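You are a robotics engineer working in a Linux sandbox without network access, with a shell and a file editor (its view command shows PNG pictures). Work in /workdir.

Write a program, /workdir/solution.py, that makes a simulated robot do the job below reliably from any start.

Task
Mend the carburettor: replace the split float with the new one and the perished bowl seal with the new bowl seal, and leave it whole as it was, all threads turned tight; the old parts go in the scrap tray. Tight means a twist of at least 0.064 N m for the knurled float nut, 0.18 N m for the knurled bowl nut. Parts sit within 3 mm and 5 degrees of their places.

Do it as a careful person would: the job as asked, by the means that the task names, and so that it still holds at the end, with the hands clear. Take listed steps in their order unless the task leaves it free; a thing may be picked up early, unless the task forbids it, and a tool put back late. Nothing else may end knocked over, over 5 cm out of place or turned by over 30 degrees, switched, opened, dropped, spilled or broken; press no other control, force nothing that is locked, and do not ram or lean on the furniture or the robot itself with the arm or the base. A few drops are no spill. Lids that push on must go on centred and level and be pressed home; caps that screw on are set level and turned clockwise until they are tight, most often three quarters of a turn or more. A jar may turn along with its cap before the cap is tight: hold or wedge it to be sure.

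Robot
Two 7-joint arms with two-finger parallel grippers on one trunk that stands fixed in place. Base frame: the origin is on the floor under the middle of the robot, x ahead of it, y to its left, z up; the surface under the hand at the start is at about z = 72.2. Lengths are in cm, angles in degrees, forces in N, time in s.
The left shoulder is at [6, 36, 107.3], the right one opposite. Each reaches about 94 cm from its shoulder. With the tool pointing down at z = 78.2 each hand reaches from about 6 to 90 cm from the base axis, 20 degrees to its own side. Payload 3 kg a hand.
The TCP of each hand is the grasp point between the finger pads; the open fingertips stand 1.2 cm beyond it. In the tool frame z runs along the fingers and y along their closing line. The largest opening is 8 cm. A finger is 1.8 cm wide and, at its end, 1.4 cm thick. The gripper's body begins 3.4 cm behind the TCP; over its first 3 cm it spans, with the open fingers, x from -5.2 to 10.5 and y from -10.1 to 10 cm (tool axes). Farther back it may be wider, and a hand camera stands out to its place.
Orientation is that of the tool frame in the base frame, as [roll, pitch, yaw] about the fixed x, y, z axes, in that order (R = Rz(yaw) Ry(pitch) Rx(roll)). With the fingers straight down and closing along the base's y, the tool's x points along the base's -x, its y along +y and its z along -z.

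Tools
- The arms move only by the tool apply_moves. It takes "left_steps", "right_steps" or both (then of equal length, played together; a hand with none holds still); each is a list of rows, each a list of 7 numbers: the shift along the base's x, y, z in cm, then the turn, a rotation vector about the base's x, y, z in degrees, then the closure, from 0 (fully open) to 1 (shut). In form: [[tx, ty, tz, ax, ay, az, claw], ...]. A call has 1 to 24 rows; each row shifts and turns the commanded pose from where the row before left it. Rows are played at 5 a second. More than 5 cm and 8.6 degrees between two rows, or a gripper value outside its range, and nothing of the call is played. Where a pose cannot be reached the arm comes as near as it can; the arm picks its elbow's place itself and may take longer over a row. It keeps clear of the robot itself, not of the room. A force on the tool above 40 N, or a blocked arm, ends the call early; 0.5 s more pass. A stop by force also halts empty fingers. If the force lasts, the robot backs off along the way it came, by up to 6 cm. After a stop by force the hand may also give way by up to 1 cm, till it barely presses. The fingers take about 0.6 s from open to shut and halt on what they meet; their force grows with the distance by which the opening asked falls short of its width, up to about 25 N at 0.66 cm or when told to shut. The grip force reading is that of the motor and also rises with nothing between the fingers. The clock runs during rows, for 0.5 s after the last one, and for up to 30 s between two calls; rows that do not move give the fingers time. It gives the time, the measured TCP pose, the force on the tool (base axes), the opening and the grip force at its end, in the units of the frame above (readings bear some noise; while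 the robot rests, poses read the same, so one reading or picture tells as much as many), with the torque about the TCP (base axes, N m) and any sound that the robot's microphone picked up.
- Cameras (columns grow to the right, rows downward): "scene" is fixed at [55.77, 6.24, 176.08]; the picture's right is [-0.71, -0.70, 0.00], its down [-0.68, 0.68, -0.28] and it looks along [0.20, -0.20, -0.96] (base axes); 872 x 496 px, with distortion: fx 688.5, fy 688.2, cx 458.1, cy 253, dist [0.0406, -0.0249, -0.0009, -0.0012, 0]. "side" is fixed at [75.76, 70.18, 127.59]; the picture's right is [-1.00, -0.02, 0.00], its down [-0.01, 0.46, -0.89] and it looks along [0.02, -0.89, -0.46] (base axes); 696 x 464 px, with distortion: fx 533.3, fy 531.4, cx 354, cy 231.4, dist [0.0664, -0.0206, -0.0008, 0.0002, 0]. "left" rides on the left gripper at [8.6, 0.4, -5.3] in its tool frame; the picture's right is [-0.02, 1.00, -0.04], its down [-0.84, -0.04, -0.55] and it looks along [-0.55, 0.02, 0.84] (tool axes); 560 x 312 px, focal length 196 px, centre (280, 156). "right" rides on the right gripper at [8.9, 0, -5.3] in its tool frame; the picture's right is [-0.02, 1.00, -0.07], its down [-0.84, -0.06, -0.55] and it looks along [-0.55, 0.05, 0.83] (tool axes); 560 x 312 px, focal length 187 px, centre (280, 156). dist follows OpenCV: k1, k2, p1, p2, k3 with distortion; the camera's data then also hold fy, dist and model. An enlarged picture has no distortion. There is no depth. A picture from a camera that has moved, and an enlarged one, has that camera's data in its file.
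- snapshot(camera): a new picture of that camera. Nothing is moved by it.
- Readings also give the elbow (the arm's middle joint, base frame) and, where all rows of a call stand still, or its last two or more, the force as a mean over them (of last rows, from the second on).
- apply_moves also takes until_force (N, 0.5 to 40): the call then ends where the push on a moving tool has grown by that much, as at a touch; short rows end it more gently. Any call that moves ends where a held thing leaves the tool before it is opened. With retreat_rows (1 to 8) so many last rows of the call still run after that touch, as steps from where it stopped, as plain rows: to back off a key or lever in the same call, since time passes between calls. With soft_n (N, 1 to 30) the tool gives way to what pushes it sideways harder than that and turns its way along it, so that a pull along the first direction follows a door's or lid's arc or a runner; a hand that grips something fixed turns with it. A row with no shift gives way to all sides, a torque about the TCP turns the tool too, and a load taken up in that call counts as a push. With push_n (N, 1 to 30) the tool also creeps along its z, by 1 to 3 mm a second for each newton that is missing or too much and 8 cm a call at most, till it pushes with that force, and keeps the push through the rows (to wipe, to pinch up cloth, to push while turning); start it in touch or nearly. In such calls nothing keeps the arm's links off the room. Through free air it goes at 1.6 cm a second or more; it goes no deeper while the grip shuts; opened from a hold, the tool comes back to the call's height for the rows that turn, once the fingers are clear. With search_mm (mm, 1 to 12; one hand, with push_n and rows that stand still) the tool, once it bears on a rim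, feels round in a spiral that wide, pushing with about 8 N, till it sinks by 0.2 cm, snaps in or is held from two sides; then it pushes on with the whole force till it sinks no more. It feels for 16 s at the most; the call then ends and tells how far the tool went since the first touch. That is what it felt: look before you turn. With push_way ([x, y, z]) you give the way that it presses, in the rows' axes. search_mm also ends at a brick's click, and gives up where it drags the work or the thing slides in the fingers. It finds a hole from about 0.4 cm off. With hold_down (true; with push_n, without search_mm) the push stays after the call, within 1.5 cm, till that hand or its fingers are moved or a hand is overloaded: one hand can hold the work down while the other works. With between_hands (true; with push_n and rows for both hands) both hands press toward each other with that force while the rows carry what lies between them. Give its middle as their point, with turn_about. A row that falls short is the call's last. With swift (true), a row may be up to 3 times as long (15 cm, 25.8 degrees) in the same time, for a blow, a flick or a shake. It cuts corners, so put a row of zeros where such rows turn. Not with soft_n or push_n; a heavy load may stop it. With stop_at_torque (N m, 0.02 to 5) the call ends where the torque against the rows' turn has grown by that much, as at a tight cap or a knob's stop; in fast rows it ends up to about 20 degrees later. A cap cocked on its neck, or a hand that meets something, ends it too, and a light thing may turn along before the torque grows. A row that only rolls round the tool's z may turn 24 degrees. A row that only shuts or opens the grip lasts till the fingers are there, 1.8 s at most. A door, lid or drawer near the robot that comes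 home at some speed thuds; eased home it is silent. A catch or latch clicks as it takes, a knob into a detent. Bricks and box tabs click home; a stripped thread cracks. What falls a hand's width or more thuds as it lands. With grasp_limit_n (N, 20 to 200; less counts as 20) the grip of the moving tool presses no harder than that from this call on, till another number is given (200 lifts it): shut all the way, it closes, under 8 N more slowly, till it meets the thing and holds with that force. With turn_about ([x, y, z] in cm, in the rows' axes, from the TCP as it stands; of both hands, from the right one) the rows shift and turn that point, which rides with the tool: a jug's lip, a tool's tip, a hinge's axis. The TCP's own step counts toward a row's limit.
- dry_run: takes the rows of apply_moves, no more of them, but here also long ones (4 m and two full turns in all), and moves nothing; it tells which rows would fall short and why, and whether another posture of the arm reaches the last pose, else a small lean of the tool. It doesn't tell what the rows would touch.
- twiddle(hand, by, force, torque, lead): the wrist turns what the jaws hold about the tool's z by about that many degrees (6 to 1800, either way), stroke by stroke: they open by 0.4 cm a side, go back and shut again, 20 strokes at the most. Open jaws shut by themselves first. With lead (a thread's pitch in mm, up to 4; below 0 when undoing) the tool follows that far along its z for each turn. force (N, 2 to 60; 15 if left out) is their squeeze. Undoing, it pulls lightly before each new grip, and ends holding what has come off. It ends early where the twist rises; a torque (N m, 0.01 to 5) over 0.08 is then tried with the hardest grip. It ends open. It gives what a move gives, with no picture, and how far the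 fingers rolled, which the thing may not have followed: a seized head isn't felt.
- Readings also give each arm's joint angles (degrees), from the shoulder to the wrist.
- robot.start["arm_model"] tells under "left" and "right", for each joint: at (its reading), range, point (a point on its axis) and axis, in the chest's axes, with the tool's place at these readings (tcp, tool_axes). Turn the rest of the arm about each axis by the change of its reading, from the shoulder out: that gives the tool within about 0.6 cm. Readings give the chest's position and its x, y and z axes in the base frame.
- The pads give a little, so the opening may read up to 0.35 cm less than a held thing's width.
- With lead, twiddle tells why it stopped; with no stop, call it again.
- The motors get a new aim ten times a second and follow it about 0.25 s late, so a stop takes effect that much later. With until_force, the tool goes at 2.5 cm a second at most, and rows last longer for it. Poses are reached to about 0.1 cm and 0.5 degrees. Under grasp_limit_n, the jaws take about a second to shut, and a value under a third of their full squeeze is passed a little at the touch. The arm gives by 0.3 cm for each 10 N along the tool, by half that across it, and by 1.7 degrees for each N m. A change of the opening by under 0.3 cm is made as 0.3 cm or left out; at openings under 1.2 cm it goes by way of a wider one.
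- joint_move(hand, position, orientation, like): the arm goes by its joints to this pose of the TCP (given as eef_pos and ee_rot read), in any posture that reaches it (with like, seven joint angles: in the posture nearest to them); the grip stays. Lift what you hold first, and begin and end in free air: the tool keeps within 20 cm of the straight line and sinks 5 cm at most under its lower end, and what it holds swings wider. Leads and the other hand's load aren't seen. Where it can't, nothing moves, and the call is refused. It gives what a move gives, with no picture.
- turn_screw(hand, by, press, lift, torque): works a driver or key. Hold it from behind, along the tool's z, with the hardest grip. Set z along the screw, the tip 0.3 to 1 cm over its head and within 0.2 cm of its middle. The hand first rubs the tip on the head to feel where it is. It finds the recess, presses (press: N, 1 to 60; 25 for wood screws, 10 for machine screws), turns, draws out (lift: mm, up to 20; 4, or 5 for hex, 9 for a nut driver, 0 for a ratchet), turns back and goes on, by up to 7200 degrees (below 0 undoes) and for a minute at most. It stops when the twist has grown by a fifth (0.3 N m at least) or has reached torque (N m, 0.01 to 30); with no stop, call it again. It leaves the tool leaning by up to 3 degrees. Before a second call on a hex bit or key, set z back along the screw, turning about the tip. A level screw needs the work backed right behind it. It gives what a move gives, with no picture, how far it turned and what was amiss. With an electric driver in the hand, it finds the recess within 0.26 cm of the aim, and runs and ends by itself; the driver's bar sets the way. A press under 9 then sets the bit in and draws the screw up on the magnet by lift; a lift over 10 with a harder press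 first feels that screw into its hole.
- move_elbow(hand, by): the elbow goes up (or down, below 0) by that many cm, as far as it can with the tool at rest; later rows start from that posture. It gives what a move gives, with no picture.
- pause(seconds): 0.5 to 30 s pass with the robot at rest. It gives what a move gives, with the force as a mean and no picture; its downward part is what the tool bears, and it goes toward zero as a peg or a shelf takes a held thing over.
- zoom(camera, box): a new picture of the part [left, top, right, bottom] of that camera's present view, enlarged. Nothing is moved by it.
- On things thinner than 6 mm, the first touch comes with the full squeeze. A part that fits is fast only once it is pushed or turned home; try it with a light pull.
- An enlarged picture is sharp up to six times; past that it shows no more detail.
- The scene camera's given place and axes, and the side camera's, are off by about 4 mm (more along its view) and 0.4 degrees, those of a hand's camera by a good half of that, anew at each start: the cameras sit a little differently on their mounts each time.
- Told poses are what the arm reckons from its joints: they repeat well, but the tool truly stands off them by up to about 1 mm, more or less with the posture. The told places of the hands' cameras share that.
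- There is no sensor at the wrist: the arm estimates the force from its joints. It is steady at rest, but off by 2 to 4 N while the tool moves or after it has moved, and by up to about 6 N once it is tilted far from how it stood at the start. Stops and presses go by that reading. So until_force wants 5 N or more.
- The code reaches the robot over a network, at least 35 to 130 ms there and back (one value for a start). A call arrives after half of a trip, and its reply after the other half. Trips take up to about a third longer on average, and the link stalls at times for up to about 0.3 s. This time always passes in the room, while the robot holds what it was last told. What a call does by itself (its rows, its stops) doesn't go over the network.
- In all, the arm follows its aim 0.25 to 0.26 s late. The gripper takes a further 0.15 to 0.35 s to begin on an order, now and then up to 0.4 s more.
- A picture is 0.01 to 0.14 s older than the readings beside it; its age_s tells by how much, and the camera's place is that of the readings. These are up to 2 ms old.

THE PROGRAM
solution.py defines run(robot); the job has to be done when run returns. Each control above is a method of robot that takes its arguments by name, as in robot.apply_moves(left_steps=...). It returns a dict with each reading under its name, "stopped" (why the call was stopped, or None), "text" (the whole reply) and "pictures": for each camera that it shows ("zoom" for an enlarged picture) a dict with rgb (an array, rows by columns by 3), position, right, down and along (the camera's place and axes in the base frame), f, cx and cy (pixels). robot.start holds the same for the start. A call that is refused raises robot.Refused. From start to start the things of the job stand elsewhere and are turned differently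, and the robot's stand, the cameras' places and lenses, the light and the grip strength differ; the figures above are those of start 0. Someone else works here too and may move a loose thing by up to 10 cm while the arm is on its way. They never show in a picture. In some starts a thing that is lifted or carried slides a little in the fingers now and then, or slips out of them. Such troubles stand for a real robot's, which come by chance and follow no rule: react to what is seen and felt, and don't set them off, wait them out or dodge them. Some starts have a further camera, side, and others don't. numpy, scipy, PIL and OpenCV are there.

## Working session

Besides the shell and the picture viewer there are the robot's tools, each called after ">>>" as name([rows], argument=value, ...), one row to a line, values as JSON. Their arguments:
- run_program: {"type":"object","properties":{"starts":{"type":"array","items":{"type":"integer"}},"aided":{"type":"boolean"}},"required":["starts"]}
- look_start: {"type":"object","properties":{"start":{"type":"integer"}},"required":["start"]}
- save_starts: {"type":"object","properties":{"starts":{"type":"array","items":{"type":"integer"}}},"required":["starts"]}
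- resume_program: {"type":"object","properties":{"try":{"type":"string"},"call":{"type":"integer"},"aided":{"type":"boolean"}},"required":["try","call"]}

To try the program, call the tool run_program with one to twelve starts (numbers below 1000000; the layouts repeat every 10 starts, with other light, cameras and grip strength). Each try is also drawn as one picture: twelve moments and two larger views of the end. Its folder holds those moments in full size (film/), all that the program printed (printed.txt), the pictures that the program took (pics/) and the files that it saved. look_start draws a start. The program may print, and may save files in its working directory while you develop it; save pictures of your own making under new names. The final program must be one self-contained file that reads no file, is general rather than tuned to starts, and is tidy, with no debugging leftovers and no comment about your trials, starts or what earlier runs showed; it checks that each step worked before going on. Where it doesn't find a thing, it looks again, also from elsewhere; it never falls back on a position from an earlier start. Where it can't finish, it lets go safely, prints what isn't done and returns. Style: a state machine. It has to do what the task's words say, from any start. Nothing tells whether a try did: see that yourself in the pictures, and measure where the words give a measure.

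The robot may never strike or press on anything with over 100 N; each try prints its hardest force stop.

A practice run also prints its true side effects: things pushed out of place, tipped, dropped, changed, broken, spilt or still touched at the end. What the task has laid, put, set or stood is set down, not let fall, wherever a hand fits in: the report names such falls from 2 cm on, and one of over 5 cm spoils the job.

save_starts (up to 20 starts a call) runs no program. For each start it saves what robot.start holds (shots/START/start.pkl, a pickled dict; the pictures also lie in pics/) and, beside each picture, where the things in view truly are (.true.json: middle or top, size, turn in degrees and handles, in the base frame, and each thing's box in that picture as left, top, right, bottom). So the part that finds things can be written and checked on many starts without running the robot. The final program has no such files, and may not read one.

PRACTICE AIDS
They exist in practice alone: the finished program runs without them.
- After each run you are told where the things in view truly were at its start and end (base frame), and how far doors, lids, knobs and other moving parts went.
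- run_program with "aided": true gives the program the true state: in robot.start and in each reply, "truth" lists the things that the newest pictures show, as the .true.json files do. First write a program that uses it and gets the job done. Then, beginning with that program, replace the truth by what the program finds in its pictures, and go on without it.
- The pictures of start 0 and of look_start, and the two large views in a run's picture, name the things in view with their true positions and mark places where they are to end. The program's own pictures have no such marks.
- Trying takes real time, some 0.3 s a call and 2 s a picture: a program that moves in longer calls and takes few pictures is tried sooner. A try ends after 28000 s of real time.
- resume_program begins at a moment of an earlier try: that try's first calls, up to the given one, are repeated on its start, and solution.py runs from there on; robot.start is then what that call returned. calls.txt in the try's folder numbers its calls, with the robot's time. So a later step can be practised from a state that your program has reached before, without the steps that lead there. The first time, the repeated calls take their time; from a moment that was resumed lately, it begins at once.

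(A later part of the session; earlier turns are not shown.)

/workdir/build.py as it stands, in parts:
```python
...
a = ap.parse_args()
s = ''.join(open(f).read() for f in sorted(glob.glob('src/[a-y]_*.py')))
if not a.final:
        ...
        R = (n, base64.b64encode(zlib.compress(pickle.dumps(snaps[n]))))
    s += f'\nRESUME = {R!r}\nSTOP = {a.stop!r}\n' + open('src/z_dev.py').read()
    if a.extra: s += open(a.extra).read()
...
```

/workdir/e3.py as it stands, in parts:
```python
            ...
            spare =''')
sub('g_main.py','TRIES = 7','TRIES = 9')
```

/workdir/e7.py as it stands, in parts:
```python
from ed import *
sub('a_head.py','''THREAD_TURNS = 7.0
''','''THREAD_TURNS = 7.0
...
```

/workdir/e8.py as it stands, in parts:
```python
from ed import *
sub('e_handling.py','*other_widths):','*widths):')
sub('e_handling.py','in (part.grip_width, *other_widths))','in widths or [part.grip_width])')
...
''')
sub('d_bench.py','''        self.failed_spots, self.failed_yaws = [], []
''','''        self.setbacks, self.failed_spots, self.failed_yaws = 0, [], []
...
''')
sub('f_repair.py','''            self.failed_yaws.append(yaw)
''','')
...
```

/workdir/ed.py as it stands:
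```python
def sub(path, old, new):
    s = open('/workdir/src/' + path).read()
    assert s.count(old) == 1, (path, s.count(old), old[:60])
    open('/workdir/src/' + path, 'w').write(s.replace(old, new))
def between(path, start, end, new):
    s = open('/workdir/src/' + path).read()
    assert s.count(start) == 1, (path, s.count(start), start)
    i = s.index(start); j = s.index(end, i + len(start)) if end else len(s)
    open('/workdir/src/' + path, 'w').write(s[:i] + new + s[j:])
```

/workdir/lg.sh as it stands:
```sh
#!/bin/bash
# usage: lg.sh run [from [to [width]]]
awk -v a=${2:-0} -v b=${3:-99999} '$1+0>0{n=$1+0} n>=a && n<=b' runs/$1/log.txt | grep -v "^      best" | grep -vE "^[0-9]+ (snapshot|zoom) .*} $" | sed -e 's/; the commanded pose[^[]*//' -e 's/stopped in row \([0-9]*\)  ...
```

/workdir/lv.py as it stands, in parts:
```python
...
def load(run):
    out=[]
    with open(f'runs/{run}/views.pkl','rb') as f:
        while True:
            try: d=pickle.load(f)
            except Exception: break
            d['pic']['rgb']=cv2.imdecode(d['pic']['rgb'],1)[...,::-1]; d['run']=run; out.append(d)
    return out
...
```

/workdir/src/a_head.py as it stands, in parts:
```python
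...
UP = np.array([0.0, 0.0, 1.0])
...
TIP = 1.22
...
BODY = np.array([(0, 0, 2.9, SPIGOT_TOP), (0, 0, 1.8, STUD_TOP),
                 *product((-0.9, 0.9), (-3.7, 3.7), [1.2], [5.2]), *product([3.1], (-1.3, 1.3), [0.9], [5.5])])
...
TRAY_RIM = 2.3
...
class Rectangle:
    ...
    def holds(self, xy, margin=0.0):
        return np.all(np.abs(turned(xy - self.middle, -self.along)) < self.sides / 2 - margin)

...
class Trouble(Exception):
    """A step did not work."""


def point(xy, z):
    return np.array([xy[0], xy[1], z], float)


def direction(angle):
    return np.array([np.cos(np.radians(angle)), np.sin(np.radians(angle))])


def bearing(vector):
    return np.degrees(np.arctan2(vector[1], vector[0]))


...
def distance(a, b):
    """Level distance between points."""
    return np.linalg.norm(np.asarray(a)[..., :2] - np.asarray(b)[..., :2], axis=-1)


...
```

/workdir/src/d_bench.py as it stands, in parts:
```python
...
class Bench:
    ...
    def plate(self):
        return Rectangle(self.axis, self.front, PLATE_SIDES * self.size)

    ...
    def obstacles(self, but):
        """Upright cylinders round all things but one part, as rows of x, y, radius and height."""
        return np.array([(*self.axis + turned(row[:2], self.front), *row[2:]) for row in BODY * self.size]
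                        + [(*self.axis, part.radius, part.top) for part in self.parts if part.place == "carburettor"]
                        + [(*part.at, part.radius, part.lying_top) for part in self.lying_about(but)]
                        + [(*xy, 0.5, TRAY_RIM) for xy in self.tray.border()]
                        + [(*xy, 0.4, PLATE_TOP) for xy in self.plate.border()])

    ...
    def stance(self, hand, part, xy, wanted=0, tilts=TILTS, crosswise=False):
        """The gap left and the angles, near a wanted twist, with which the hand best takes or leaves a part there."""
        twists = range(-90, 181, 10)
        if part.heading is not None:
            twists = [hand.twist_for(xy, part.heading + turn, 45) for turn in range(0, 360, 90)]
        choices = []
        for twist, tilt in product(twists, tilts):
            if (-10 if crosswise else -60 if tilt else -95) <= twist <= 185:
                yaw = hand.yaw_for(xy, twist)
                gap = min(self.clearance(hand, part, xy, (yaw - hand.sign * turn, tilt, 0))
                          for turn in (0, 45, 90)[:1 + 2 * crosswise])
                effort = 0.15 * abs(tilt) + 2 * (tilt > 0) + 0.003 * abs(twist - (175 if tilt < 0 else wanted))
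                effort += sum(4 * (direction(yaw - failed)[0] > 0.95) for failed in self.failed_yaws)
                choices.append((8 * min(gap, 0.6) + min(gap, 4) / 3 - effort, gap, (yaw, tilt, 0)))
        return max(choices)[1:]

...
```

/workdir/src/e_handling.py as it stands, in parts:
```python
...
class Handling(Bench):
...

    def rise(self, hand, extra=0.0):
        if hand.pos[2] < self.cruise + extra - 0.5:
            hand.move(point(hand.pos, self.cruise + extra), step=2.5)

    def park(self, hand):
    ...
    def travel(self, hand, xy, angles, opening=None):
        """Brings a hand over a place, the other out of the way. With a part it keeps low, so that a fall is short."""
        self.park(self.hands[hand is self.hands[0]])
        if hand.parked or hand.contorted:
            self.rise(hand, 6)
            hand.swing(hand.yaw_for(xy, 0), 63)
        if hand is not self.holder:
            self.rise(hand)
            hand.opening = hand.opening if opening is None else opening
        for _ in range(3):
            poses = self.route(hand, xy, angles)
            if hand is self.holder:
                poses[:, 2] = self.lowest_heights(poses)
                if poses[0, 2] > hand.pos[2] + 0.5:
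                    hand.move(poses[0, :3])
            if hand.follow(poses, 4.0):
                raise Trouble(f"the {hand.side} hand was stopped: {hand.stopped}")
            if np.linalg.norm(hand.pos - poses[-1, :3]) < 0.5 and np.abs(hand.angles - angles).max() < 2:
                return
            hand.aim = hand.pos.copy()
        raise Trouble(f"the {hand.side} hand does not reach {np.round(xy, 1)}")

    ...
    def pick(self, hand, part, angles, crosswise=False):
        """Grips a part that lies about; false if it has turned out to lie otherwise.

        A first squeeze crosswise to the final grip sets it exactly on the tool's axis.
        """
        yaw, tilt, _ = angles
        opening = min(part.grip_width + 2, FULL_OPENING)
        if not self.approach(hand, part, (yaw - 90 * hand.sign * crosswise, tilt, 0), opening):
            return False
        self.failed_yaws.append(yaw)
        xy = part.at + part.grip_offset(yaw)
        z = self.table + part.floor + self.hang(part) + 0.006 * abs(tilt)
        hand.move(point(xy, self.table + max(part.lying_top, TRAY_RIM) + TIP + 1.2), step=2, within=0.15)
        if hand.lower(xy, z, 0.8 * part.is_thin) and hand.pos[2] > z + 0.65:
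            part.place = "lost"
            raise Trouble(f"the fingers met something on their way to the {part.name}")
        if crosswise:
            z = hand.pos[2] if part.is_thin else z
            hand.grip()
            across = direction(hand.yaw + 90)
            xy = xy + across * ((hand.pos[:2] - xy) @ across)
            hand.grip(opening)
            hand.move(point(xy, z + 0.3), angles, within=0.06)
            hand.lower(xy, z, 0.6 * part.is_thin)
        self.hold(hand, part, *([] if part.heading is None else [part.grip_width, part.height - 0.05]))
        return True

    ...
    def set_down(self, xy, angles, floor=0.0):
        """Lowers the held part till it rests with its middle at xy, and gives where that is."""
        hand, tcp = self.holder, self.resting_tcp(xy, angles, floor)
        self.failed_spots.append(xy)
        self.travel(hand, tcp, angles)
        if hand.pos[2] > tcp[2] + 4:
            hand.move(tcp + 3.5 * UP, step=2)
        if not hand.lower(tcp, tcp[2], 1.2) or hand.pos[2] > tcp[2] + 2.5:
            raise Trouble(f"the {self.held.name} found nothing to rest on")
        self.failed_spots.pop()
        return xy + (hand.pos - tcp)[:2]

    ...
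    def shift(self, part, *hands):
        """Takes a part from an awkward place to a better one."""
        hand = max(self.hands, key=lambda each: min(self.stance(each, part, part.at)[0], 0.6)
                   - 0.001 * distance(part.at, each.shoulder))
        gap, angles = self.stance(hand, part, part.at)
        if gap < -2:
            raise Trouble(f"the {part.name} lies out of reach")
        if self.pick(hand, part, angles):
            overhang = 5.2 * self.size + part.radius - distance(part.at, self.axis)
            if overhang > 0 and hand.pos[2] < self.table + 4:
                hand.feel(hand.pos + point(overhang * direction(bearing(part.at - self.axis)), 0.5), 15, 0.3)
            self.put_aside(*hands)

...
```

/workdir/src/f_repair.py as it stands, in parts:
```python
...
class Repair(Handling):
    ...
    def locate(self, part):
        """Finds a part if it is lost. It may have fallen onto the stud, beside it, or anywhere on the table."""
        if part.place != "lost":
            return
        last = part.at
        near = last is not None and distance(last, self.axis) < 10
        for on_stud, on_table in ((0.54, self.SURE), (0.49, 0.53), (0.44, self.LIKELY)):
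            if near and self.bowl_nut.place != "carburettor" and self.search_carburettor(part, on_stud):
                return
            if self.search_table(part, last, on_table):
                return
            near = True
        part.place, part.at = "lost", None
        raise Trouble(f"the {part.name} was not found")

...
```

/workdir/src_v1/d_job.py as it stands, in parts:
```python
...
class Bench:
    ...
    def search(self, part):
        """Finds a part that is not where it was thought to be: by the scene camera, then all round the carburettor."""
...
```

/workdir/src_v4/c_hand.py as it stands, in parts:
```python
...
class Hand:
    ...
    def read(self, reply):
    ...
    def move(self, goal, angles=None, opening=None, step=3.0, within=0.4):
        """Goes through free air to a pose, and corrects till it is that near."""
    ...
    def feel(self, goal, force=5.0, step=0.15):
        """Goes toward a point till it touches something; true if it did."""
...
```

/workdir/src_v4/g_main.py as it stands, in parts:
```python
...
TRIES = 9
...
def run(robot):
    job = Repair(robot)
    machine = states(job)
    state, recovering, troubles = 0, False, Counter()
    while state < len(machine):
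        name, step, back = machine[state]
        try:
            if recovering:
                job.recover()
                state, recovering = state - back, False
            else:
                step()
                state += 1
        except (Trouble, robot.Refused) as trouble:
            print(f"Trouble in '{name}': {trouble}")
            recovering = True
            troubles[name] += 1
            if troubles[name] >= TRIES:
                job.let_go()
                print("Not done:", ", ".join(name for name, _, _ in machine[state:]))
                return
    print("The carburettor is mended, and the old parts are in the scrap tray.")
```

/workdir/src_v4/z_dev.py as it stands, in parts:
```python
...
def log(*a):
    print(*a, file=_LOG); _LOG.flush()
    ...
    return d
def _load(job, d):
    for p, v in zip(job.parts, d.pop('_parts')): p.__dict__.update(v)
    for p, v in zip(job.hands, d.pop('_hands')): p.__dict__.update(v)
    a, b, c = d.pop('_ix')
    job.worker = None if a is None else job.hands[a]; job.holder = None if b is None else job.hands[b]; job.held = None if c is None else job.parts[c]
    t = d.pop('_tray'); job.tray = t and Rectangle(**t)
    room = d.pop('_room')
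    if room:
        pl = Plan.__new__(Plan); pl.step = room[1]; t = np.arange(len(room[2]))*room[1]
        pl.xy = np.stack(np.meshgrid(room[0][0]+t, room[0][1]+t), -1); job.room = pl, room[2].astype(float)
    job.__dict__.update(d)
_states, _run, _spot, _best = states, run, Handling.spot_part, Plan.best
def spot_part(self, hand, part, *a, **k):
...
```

>>> run_program(starts=[0,1,2,3,4,6,8,9], aided=true)

```text
start 0: the program ran to its end; ended at 3332 s after 2503 calls; force stops 0; side effects: carb keeper on the floor; picture: runs/050_start0/film.png
truly, at the start (base frame, cm): new bowl seal middle [72.4, -37.3, 72.4], turned -91.0 degrees; new float middle [78.5, -31.0, 73.0], turned -96.0 degrees; float bowl middle [71.2, -14.6, 80.7], turned -105.0 degrees; knurled bowl nut middle [71.2, -14.6, 83.9], turned 50.0 degrees; perished bowl seal middle [71.2, -14.6, 78.6], turned -105.0 degrees; carb scrap top [88.2, 11.3, 72.6], turned -113.0 degrees
truly, at the end (base frame, cm): 
257 Trouble in 'scrap the perished seal': the fingers shut to 0.0 cm instead of on the perished bowl seal
real 3640

start 1: the program ran to its end; ended at 4830 s after 3206 calls; force stops 1, the hardest at 103 N; side effects: carb float on the floor; carb nut on the floor; picture: runs/050_start1/film.png
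truly, at the start (base frame, cm): new bowl seal middle [79.2, -23.8, 71.6], turned -63.0 degrees; new float middle [70.2, -28.8, 72.2], turned -82.0 degrees; float bowl middle [74.6, -3.4, 80.2], turned -95.0 degrees; knurled bowl nut middle [74.6, -3.4, 83.5], turned -95.0 degrees; perished bowl seal middle [74.6, -3.4, 78.0], turned -95.0 degrees; carb scrap top [84.7, 21.8, 71.8], turned -111.0 degrees; scrap tray middle [84.7, 21.8, 72.5], turned -111.0 degrees; leaflet middle [100.5, -18.2, 84.2], turned -84.0 degrees
truly, at the end (base frame, cm): new bowl seal middle [75.1, -21.8, 71.6], turned -32.0 degrees; new float middle [19.5, -3.5, 0.2], turned -141.0 degrees; float bowl middle [66.7, -43.0, 73.5], turned -127.0 degrees; fibre washer middle [78.2, -34.9, 71.6], turned -119.0 degrees; knurled float nut middle [65.2, -29.0, 71.9], turned -43.0 degrees; knurled bowl nut middle [36.8, -51.4, 0.7], turned -86.0 degrees; split float middle [82.2, 18.9, 72.6], turned -87.0 degrees; perished bowl seal middle [85.5, 25.1, 72.0], turned -40.0 degrees; carb scrap top [84.8, 21.8, 71.8], turned -111.0 degrees; scrap tray middle [84.8, 21.8, 72.5], turned -111.0 degrees; leaflet middle [100.5, -18.2, 84.2], turned -84.0 degrees
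real 4990

start 2: the program ran to its end; ended at 1856 s after 1540 calls; force stops 0; side effects: carb keeper on the floor; picture: runs/050_start2/film.png
truly, at the start (base frame, cm): new bowl seal middle [72.9, -16.9, 72.5], turned -98.0 degrees; new float middle [75.3, 0.1, 73.1], turned -109.0 degrees; float bowl middle [73.9, 9.5, 81.3], turned -87.0 degrees; fibre washer middle [73.9, 9.5, 83.5], turned -87.0 degrees; knurled bowl nut middle [73.9, 9.5, 84.7], turned -17.0 degrees; perished bowl seal middle [73.9, 9.5, 79.0], turned -87.0 degrees; carb scrap top [81.5, 40.5, 72.8], turned -74.0 degrees
truly, at the end (base frame, cm): new bowl seal middle [72.9, -16.9, 72.5], turned -98.0 degrees; new float middle [75.3, 0.1, 73.1], turned -109.0 degrees; float bowl middle [67.1, 50.4, 74.4], turned -38.0 degrees; fibre washer middle [65.7, 36.3, 72.6], turned 24.0 degrees; knurled bowl nut middle [69.0, 27.8, 73.1], turned 122.0 degrees; split float middle [80.7, 36.7, 73.6], turned 132.0 degrees; perished bowl seal middle [79.5, 43.2, 73.0], turned -74.0 degrees; carb scrap top [81.6, 40.3, 72.8], turned -73.0 degrees; leaflet middle [106.2, 9.8, 86.7], turned -99.0 degrees; scrap tray middle [81.6, 40.3, 73.5], turned -73.0 degrees
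real 2126

start 3: the program ran to its end; ended at 2522 s after 2185 calls; force stops 0; side effects: carb nut on the floor; picture: runs/050_start3/film.png
truly, at the start (base frame, cm): new bowl seal middle [68.9, -19.8, 73.1], turned -70.0 degrees; new float middle [67.4, -6.0, 73.7], turned -85.0 degrees; float bowl middle [72.3, 8.7, 82.4], turned -88.0 degrees; fibre washer middle [72.3, 8.7, 84.8], turned -88.0 degrees; knurled bowl nut middle [72.3, 8.7, 85.9], turned 173.0 degrees; perished bowl seal middle [72.3, 8.7, 80.0], turned -88.0 degrees; carb scrap top [79.0, 36.0, 73.2], turned -102.0 degrees
truly, at the end (base frame, cm): new bowl seal middle [66.8, 58.1, 73.1], turned -4.0 degrees; new float middle [67.4, -6.0, 73.7], turned -85.0 degrees; float bowl middle [80.4, 53.5, 75.0], turned -8.0 degrees; fibre washer middle [66.9, 49.0, 73.1], turned -54.0 degrees; knurled float nut middle [63.0, 35.4, 73.4], turned -10.0 degrees; knurled bowl nut middle [122.4, -41.3, 2.2], turned -19.0 degrees; split float middle [77.9, 32.7, 74.1], turned 103.0 degrees; perished bowl seal middle [80.2, 39.7, 73.4], turned 81.0 degrees; carb scrap top [79.0, 36.0, 73.2], turned -102.0 degrees; leaflet middle [103.7, 13.0, 85.4], turned -74.0 degrees; scrap tray middle [79.0, 36.0, 73.9], turned -102.0 degrees
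208 Trouble in 'scrap the perished seal': the fingers shut to 0.0 cm instead of on the perished bowl seal
real 3094

start 4: the program ran to its end; ended at 2920 s after 2486 calls; force stops 0; side effects: carb keeper on the floor; carb nut on the floor; picture: runs/050_start4/film.png
truly, at the start (base frame, cm): new bowl seal middle [73.2, -4.2, 72.9], turned -104.0 degrees; new float middle [78.4, 13.4, 73.5], turned -132.0 degrees; float bowl middle [72.4, 20.6, 81.8], turned -79.0 degrees; knurled bowl nut middle [72.4, 20.6, 85.1], turned 38.0 degrees; perished bowl seal middle [72.4, 20.6, 79.5], turned -79.0 degrees; carb scrap top [75.2, 51.0, 73.1], turned -67.0 degrees; scrap tray middle [75.2, 51.0, 73.7], turned -67.0 degrees
truly, at the end (base frame, cm): new bowl seal middle [73.2, -4.2, 72.9], turned -104.0 degrees; new float middle [78.4, 13.4, 73.5], turned -132.0 degrees; float bowl middle [64.0, 63.7, 74.8], turned 20.0 degrees; fibre washer middle [59.8, 46.8, 72.9], turned -55.0 degrees; knurled float nut middle [62.4, -50.7, 1.7], turned 136.0 degrees; knurled bowl nut middle [-33.2, 85.4, 2.0], turned 148.0 degrees; split float middle [74.7, 46.8, 73.9], turned 136.0 degrees; perished bowl seal middle [72.6, 53.3, 73.3], turned -53.0 degrees; carb scrap top [75.3, 51.0, 73.1], turned -67.0 degrees; leaflet middle [100.5, 18.9, 85.8], turned -80.0 degrees; scrap tray middle [75.3, 51.0, 73.7], turned -67.0 degrees
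real 3475

start 6: the program ran to its end; ended at 4461 s after 2784 calls; force stops 0; side effects: carb bowl on the floor; picture: runs/050_start6/film.png
truly, at the start (base frame, cm): new bowl seal middle [70.4, -26.7, 73.0], turned -88.0 degrees; new float middle [78.1, -20.3, 73.6], turned -144.0 degrees; float bowl middle [74.8, -0.8, 82.1], turned -95.0 degrees; fibre washer middle [74.8, -0.8, 84.4], turned -95.0 degrees; knurled bowl nut middle [74.8, -0.8, 85.6], turned 88.0 degrees; perished bowl seal middle [74.8, -0.8, 79.7], turned -95.0 degrees; carb scrap top [85.9, 28.4, 73.1], turned -92.0 degrees
truly, at the end (base frame, cm): new bowl seal middle [13.8, -12.9, 4.8], turned 36.0 degrees; new float middle [78.6, -19.9, 73.6], turned 18.0 degrees; float bowl middle [93.7, -26.8, 3.5], turned -12.0 degrees; fibre washer middle [62.2, -15.5, 73.0], turned -50.0 degrees; knurled float nut middle [71.2, -35.8, 73.3], turned 58.0 degrees; knurled bowl nut middle [78.7, -30.5, 73.6], turned -152.0 degrees; split float middle [83.6, 25.3, 74.0], turned -32.0 degrees; perished bowl seal middle [84.5, 32.3, 73.3], turned -119.0 degrees; carb scrap top [85.9, 28.4, 73.1], turned -92.0 degrees; scrap tray middle [85.9, 28.4, 73.8], turned -92.0 degrees; leaflet middle [103.0, -9.6, 86.1], turned -98.0 degrees
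real 5882

start 8: the program ran to its end; ended at 4634 s after 2897 calls; force stops 0; side effects: carb nut on the floor; picture: runs/050_start8/film.png
truly, at the start (base frame, cm): new bowl seal middle [68.2, -29.1, 71.7], turned -69.0 degrees; new float middle [84.3, -12.5, 72.3], turned -110.0 degrees; float bowl middle [73.8, 0.5, 80.6], turned -95.0 degrees; knurled bowl nut middle [73.8, 0.5, 83.9], turned -95.0 degrees; perished bowl seal middle [73.8, 0.5, 78.3], turned -95.0 degrees; carb scrap top [84.0, 27.1, 71.9], turned -103.0 degrees
truly, at the end (base frame, cm): 
real 4566

start 9: the program ran to its end; ended at 1894 s after 1661 calls; force stops 0; side effects: carb seal on the floor; picture: runs/050_start9/film.png
truly, at the start (base frame, cm): new bowl seal middle [80.2, -4.8, 71.2], turned -112.0 degrees; new float middle [70.8, -2.6, 71.8], turned -96.0 degrees; float bowl middle [73.7, 13.8, 80.0], turned -84.0 degrees; fibre washer middle [73.7, 13.8, 82.3], turned -84.0 degrees; knurled bowl nut middle [73.7, 13.8, 83.4], turned -76.0 degrees; perished bowl seal middle [73.7, 13.8, 77.7], turned -84.0 degrees; carb scrap top [81.5, 43.9, 71.4], turned -90.0 degrees
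truly, at the end (base frame, cm): new bowl seal middle [115.8, -63.1, -0.8], turned -174.0 degrees; new float middle [70.8, -2.6, 71.8], turned -96.0 degrees; float bowl middle [66.9, 54.9, 73.1], turned -49.0 degrees; fibre washer middle [64.9, 40.8, 71.2], turned -61.0 degrees; knurled float nut middle [59.9, 26.3, 71.5], turned 144.0 degrees; knurled bowl nut middle [66.9, 31.3, 71.8], turned -151.0 degrees; perished bowl seal middle [80.7, 46.9, 71.6], turned -104.0 degrees; carb scrap top [81.5, 43.9, 71.4], turned -90.0 degrees; leaflet middle [104.4, 12.4, 83.3], turned -70.0 degrees; scrap tray middle [81.5, 43.9, 72.1], turned -90.0 degrees
real 2206
```

```bash
cd /workdir && grep -n "passed its limit" runs/050_start1/log.txt | cut -c1-400; for s in 0 1 2 3 4 6 8 9; do echo == $s; grep "^DROP\|^RESULT back\|^RESULT.*FAIL\|TROUBLE" runs/050_start$s/log.txt | sed 's/ [0-9]*$//' | cut -c1-120 | uniq -c; done
```

```text
1765:893 1375.5 move<travel<set_down R n5 d[0.0, 0.0, 12.24] o0.0  p [69.87, -6.79, 75.27] a [-155.2, -12.9, 0.6] F [0.6, 1.6, 1.5] w 1.8 g 37.9 q [3, 53, 22, 95, -40, 25, -155] stopped in row 3 (right hand): the force on the tool passed its limit at 103 N (the readings are from after the stop); the commanded pose is now the measured on  [knurled float nut [70.0, -6.7, 74.3] t1 y-16.0]
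1766:!!!!! TROUBLE back float nut the right hand was stopped: stopped in row 3 (right hand): the force on the tool passed its limit at 103 N (the readings are from after the stop); the commanded pose is now the measured one 893
== 0
      1 !!!!! TROUBLE scrap the perished seal the fingers shut to 0.0 cm instead of on the perished bowl seal
      1 DROP fibre washer [-2.99, 2.66]
      1 !!!!! TROUBLE back fibre washer the part slipped out of the fingers
      1 RESULT back fibre washer ok 1
      1 DROP new bowl seal [-4.56, 2.04]
      1 RESULT back new bowl seal ok 0
      1 DROP new float [-2.67, 4.23]
      1 RESULT back new float ok 0
      1 DROP float bowl [-0.84, 0.54]
      1 RESULT back float bowl ok 0
      1 DROP float nut [-0.68, 1.88]
      9 !!!!! TROUBLE back float nut the float nut was not found
      1 RESULT back float nut FAIL
== 1
      1 DROP new float [-0.37, -0.33]
      9 !!!!! TROUBLE back new float the fingers shut to 0.0 cm instead of on the new float
      1 RESULT back new float FAIL
      1 DROP float nut [-3.99, -3.02]
      1 !!!!! TROUBLE back float nut the fingers shut to 0.0 cm instead of on the float nut
      1 !!!!! TROUBLE back float nut the fingers shut to 2.37 cm instead of on the float nut
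      1 !!!!! TROUBLE back float nut the right hand was stopped: stopped in row 3 (right hand): the force on the tool passed its
      1 RESULT back float nut ok 3
      1 DROP new bowl seal [-0.07, 0.49]
      1 RESULT back new bowl seal ok 0
      1 DROP bowl nut [-0.39, 0.92]
      9 !!!!! TROUBLE back bowl nut the bowl nut was not found
      1 RESULT back bowl nut FAIL
== 2
      1 DROP fibre washer [-0.39, 3.98]
      1 RESULT back fibre washer ok 0
      1 DROP float bowl [-0.81, -0.59]
      1 RESULT back float bowl ok 0
      1 DROP float nut [-2.99, -0.18]
      9 !!!!! TROUBLE back float nut the fingers shut to 0.0 cm instead of on the float nut
      1 RESULT back float nut FAIL
== 3
      1 !!!!! TROUBLE scrap the perished seal the fingers shut to 0.0 cm instead of on the perished bowl seal
      1 DROP new bowl seal [-3.16, -3.88]
      1 !!!!! TROUBLE back new bowl seal the fingers shut to 0.0 cm instead of on the new bowl seal
      1 !!!!! TROUBLE back new bowl seal the fingers met something on their way to the new bowl seal
      3 !!!!! TROUBLE back new bowl seal the fingers shut to 0.0 cm instead of on the new bowl seal
      1 !!!!! TROUBLE back new bowl seal the fingers met something on their way to the new bowl seal
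      1 RESULT back new bowl seal ok 6
      1 DROP bowl nut [-1.08, 4.88]
      9 !!!!! TROUBLE back bowl nut the bowl nut was not found
      1 RESULT back bowl nut FAIL
== 4
      1 DROP float nut [-0.99, 0.13]
      1 !!!!! TROUBLE back float nut the fingers shut to 0.0 cm instead of on the float nut
      1 !!!!! TROUBLE back float nut the left hand was stopped: stopped in row 1 (left hand): the arm was blocked; the commanded
      7 !!!!! TROUBLE back float nut the left hand does not reach [90.1 27.1]
      1 RESULT back float nut FAIL
      1 DROP bowl nut [-0.49, -0.11]
      9 !!!!! TROUBLE back bowl nut the bowl nut was not found
      1 RESULT back bowl nut FAIL
== 6
      1 DROP new bowl seal [-5.51, -2.37]
      1 RESULT back new bowl seal ok 0
      1 DROP fibre washer [2.34, 5.52]
      1 RESULT back fibre washer ok 0
      1 DROP new float [-0.51, 5.98]
      1 RESULT back new float ok 0
      1 DROP float bowl [-3.7, -1.53]
      9 !!!!! TROUBLE back float bowl the fingers shut to 0.0 cm instead of on the float bowl
      1 RESULT back float bowl FAIL
      1 DROP bowl nut [2.07, 4.55]
      1 RESULT back bowl nut ok 0
      1 DROP float nut [-0.03, -0.5]
      1 RESULT back float nut ok 0
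      1 DROP new bowl seal [-3.59, 1.77]
      9 !!!!! TROUBLE back new bowl seal the new bowl seal was not found
      1 RESULT back new bowl seal FAIL
== 8
      1 DROP new float [-0.45, -0.22]
      1 RESULT back new float ok 0
      1 DROP float nut [-0.39, -0.92]
      1 RESULT back float nut ok 0
      1 DROP new bowl seal [-0.39, -0.31]
      1 RESULT back new bowl seal ok 0
      1 DROP bowl nut [-0.45, -0.21]
      9 !!!!! TROUBLE back bowl nut the bowl nut was not found
      1 RESULT back bowl nut FAIL
== 9
      1 DROP new bowl seal [0.27, -3.99]
      9 !!!!! TROUBLE back new bowl seal the new bowl seal was not found
      1 RESULT back new bowl seal FAIL
```

```bash
cd /workdir && f(){ ./lg.sh $1 $2 $3 400 | grep -v "swing\|rise<" | sed -e 's/ n[0-9]* d\[[^]]*\]//' | cut -c1-${4:-180}; }; f 050_start1 880 900; n=$(grep "arm was blocked" runs/050_start4/log.txt | head -1 | cut -d' ' -f1); echo; f 050_start4 $((n-8)) $((n+6))
```

```text
  SPOT float nut 0.72 table [70.37,-6.49] floor 0.5  None
883 travel<approach<pick R o3.8  p [70.4,-6.56,88.74] a [-155.6,-13.9,0.2] F [-0.2,1.3,-0.2] w 3.84  
  SPOT float nut 0.39 table [70.37,-6.49] floor 0.5  None
889 move<pick<shift R o3.8  p [70.46,-6.44,76.18] a [-155.6,-14.1,0.2] F [-0.5,0.7,0.2] w 3.84  
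890 feel<lower<pick R o3.8 uf5.0 p [70.35,-6.45,73.44] a [-155.6,-14,0.1] F [-0.6,0.8,1.1] w 3.84  
891 grip<hold<pick R o0.0  p [70.34,-6.45,73.44] a [-155.6,-14,0.2] F [-0.6,0.8,1.2] w 1.8   [float nut [70.5,-6.4,72.5] t0 y-17]
892 feel<shift<fetch R o0.0 uf15 p [69.83,-6.77,73.77] a [-155.7,-12.8,0.1] F [4.2,4.1,-0.8] w 1.8 r5 TOUCH[float nut [70,-6.7,72.8] t1 y-17]
893 move<travel<set_down R o0.0  p [69.87,-6.79,75.27] a [-155.2,-12.9,0.6] F [0.6,1.6,1.5] w 1.8 r3 the force on the tool passed its limit at 103 N (the readings are from after th
!!!!! TROUBLE back float nut the right hand was stopped: r3 the force on the tool passed its limit at 103 N (the readings are from after the stop)
894 grip<recover<attempt R o0.0  p [69.84,-6.78,75.12] a [-155.2,-12.7,0.5] F [2.2,1.7,1.8] w 1.8   [float nut [70,-6.7,74.2] t1 y-17]
895 move<travel<set_down R o0.0  p [69.78,-6.77,85.97] a [-155.2,-13,0.5] F [-0.2,0.3,-0.9] w 1.8   [float nut [69.9,-6.7,85.1] t1 y-16]
896 travel<set_down<put_aside R o0.0  p [65.19,-28.94,75.24] a [177,-14,-0.3] F [-0.7,0.6,-0.5] w 1.8   [float nut [65.4,-29,74.3] t0 y-44]
897 feel<lower<lower R o0.0 uf5.0 p [65.23,-29,73.36] a [177.1,-14,-0.2] F [0.3,1.7,0.9] w 1.8   [float nut [65.4,-29,72.4] t0 y-44]
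898 feel<lower<set_down R o0.0 uf5.0 p [65.23,-28.97,72.84] a [177,-13.9,-0.2] F [-0.3,1.4,0.9] w 1.8 r6 TOUCH[float nut [65.4,-29,71.9] t0 y-44]
899 grip<release<put_aside R o2.7  p [65.24,-28.97,72.84] a [176.5,-13.9,-0.2] F [-0.4,1.3,0.4] w 2.7   [float nut [65.4,-29,71.9] t0 y-45]

  SPOT float nut 0.51 table [90.07,27.07] floor 0.0  10
595 travel<approach<pick L o3.9  p [90.05,27.16,90.39] a [-169.5,-32,0.5] F [-0.1,-0.6,-2.5] w 3.95  
  SPOT float nut 0.41 table [90.07,27.07] floor 0.0  10
601 move<pick<shift L o3.9  p [90.18,26.93,78.19] a [-169.7,-32.8,0.2] F [-1.6,0.3,8.8] w 3.95   [leaflet [100.2,18.8,85.8] t0 y-79]
602 move<pick<shift L o3.9  p [89.97,27.66,78.31] a [-169.6,-32.1,-0.1] F [2.1,0.2,-1.8] w 3.95 the left forearm leant on something,up to 44 N | r1 the arm was blocked[leaflet [100
!!!!! TROUBLE back float nut the left hand was stopped: r1 the arm was blocked
603 feel<recover<attempt L o3.9 uf20 p [89.95,27.69,81.34] a [-169.6,-32.1,0] F [0.1,0.6,-1.9] w 3.95  
605 travel<approach<pick L o3.9  p [89.93,27.7,90.43] a [-169.7,-11,0.2] F [0.7,-0.7,-2.4] w 3.95 left hand out of reach,approached as far as the arm can: row 4 (row 4: the arm is 
606 travel<approach<pick L o3.9  p [89.68,27.66,90.39] a [-157.6,-11.2,0.1] F [0.7,0.6,-1] w 3.95 left hand out of reach,approached as far as the arm can: row 2 (row 2: the arm is 
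607 travel<approach<pick L o3.9  p [89.57,27.7,90.39] a [-157.7,-10.8,-0.1] F [0.9,-0.3,-0.3] w 3.95 left hand out of reach,approached as far as the arm can: row 1 (row 1: the arm 
608 travel<approach<pick L o3.9  p [89.9,27.19,90.45] a [-156.4,-32.4,5.2] F [0.2,1.6,-0.7] w 3.95  
```

```bash
cd /workdir && python3 - <<'E'
import re,glob
for f in sorted(glob.glob('runs/050_*/log.txt')):
    cur=None
    for l in open(f):
        if l.startswith('DROP'): cur=l[5:l.index('[')-1]; H=[]; d=l.strip()
        elif cur and l.startswith('RESULT back'):
            if 'FAIL' in l: print(f[5:15],d,H[:5])
            cur=None
        elif cur:
            m=re.search(r'\[(knurled )?'+cur+r' (\[.*?\]) t(\d+)',l)
            if m: H.append((int(l.split()[0]),m[2],m[3]))
E
```

```text
050_start0 DROP float nut [-0.68, 1.88] 578 []
050_start1 DROP new float [-0.37, -0.33] 274 []
050_start1 DROP bowl nut [-0.39, 0.92] 1016 [(1017, '[34.5, -17.3, 0.7]', '90'), (1018, '[35.7, -35.7, 0.7]', '90'), (1019, '[35.8, -36.7, 0.7]', '90'), (1020, '[35.9, -37.8, 0.7]', '90'), (1021, '[36.8, -51.4, 0.7]', '90')]
050_start2 DROP float nut [-2.99, -0.18] 313 [(314, '[65.9, 102.2, 0.8]', '0')]
050_start3 DROP bowl nut [-1.08, 4.88] 445 [(446, '[123.2, -41.5, 2.2]', '90'), (447, '[122.4, -41.3, 2.2]', '90')]
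050_start4 DROP float nut [-0.99, 0.13] 224 [(225, '[60.8, -49.2, 1.7]', '90'), (226, '[62.4, -50.7, 1.7]', '90')]
050_start4 DROP bowl nut [-0.49, -0.11] 642 [(643, '[-33.2, 85.4, 2.0]', '90')]
050_start6 DROP float bowl [-3.7, -1.53] 421 [(422, '[88.4, -35.6, 3.5]', '90'), (423, '[99.5, -28.1, 3.5]', '90'), (424, '[95.5, -27.2, 3.5]', '90'), (425, '[93.7, -26.8, 3.5]', '90')]
050_start6 DROP new bowl seal [-3.59, 1.77] 704 []
050_start8 DROP bowl nut [-0.45, -0.21] 506 []
050_start9 DROP new bowl seal [0.27, -3.99] 238 [(239, '[115.8, -63.1, -0.8]', '0')]
```

```bash
cd /workdir && cat > e9.py <<'E'
from ed import *
sub('e_handling.py','''    def rise(self, hand, extra=0.0):
        if hand.pos[2] < self.cruise + extra - 0.5:
            hand.move(point(hand.pos, self.cruise + extra), step=2.5)
''','''    def glide(self, hand, goal, within=0.4):
        """Goes up or down; beside the carburettor slowly and by feel."""
        low = self.axis is not None and min(hand.pos[2], goal[2]) < self.stud_top
        if not (low and 3.5 < distance(goal, self.axis) < 14):
            hand.move(goal, step=2.2, within=within)
        elif hand.feel(goal, force=12, step=0.5):
            raise Trouble(f"the {hand.side} hand touched something beside the carburettor")

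    def rise(self, hand, extra=0.0):
        if hand.pos[2] < self.cruise + extra - 0.5:
            self.glide(hand, point(hand.pos, self.cruise + extra))
''')
sub('e_handling.py','''                    hand.move(poses[0, :3])''','''                    self.glide(hand, poses[0, :3])''')
sub('e_handling.py','''        hand.move(point(xy, self.table + max(part.lying_top, TRAY_RIM) + TIP + 1.2), step=2, within=0.15)''','''        self.glide(hand, point(xy, self.table + max(part.lying_top, TRAY_RIM) + TIP + 1.2), within=0.15)''')
sub('e_handling.py','''            hand.move(tcp + 3.5 * UP, step=2)''','''            self.glide(hand, tcp + 3.5 * UP)''')
sub('e_handling.py','''        if gap < -2:
            raise Trouble(f"the {part.name} lies out of reach")''','''        if gap < -0.8:
            part.place = "lost"
            raise Trouble(f"the {part.name} lies out of reach")''')
sub('e_handling.py','''            overhang = 5.2 * self.size + part.radius - distance(part.at, self.axis)
            if overhang > 0 and hand.pos[2] < self.table + 4:
                hand.feel(hand.pos + point(overhang * direction(bearing(part.at - self.axis)), 0.5), 15, 0.3)
''','''            pipes = self.obstacles(part)[:len(BODY)]
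            overhang = np.max(pipes[:, 2] + part.radius - distance(pipes, part.at))
            if overhang > 0 and hand.pos[2] < self.table + 4:
                hand.feel(hand.pos + point((overhang + 0.5) * direction(bearing(part.at - self.axis)), 0.5), 8, 0.3)
''')
sub('d_bench.py','''                choices.append((8 * min(gap, 0.6) + min(gap, 4) / 3 - effort, gap, (yaw, tilt, 0)))''','''                merit = 12 * min(gap, 0) + 8 * min(gap, 0.6) + min(gap, 4) / 3
                choices.append((merit - effort, gap, (yaw, tilt, 0)))''')
sub('a_head.py','''    """A step did not work."""
''','''    """A step did not work."""


class Missing(Trouble):
    """A part was sought everywhere in vain."""
''')
sub('f_repair.py','raise Trouble(f"the {part.name} was not found")','raise Missing(f"the {part.name} was not found")')
sub('g_main.py','troubles[name] += 1','troubles[name] += TRIES / 2 if isinstance(trouble, Missing) else 1')
E
python3 e9.py; cat > t2.py <<'E'
import glob,pickle,time
src=''.join(open(f).read() for f in sorted(glob.glob('src/[a-y]_*.py'))); exec(src)
z=open('src/z_dev.py').read(); exec(z[z.index('def _load'):z.index('_states, _run')])
class R: start=pickle.load(open(glob.glob('shots/*/start.pkl')[0],'rb'))
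job=Repair(R); s=pickle.load(open('runs/050_start1/snaps.pkl','rb')); _load(job,s[max(s)][1])
for part in (job.float_nut,job.new_float):
  for r in (3.5,5.2,7,9.4):
    row=[]
    for a in (0,30,50,90,130,180):
        part.at=job.axis+direction(job.front+a)*r; part.floor=0.5*job.plate.holds(part.at); t=time.time()
        g,an=max(job.stance(h,part,part.at) for h in job.hands); row.append(f"{a}:{g:.1f}/{(an[0]-job.front-a+180)%360-180:.0f}/{an[1]}")
    print(part.name,r,'  '.join(row),round(time.time()-t,2))
E
python3 t2.py
```

```text
float nut 3.5 0:-0.7/-17/-20  30:-0.8/-19/-20  50:-1.0/-16/-14  90:-0.8/-161/20  130:-1.0/159/20  180:-1.4/-153/-32 0.29
float nut 5.2 0:-0.4/-176/30  30:-0.3/-17/-38  50:-0.4/152/30  90:-0.3/178/30  130:-0.7/158/20  180:-1.4/59/20 0.2
float nut 7 0:0.7/-176/30  30:-0.1/172/20  50:0.1/-9/-44  90:-0.0/177/30  130:-0.4/166/10  180:-1.5/169/-26 0.13
float nut 9.4 0:0.5/-177/0  30:0.6/170/0  50:0.3/149/0  90:1.6/175/20  130:0.1/-175/-8  180:-1.0/-172/-32 0.08
new float 3.5 0:-0.8/23/-20  30:-0.7/-26/-20  50:-0.7/-26/-20  90:-0.5/159/30  130:-0.7/159/20  180:-1.3/-150/-8 0.29
new float 5.2 0:-0.3/-16/-26  30:-0.2/-17/-38  50:-0.0/-180/30  90:0.6/-172/30  130:-0.4/168/20  180:-1.6/59/10 0.22
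new float 7 0:1.2/-176/30  30:0.4/152/30  50:0.8/161/30  90:0.1/177/20  130:-0.2/156/30  180:-1.4/169/-20 0.14
new float 9.4 0:0.5/-177/0  30:0.6/170/0  50:0.3/149/0  90:1.7/175/10  130:0.7/155/10  180:-0.8/-172/-26 0.09
```

```bash
cd /workdir && python3 - <<'E'
from ed import *
sub('e_handling.py','if gap < -0.8:','if gap < -1.7:')
E
python3 build.py --extra x4.py; rm -rf src_v4; cp -r src src_v4
```

```text
(no output)
```

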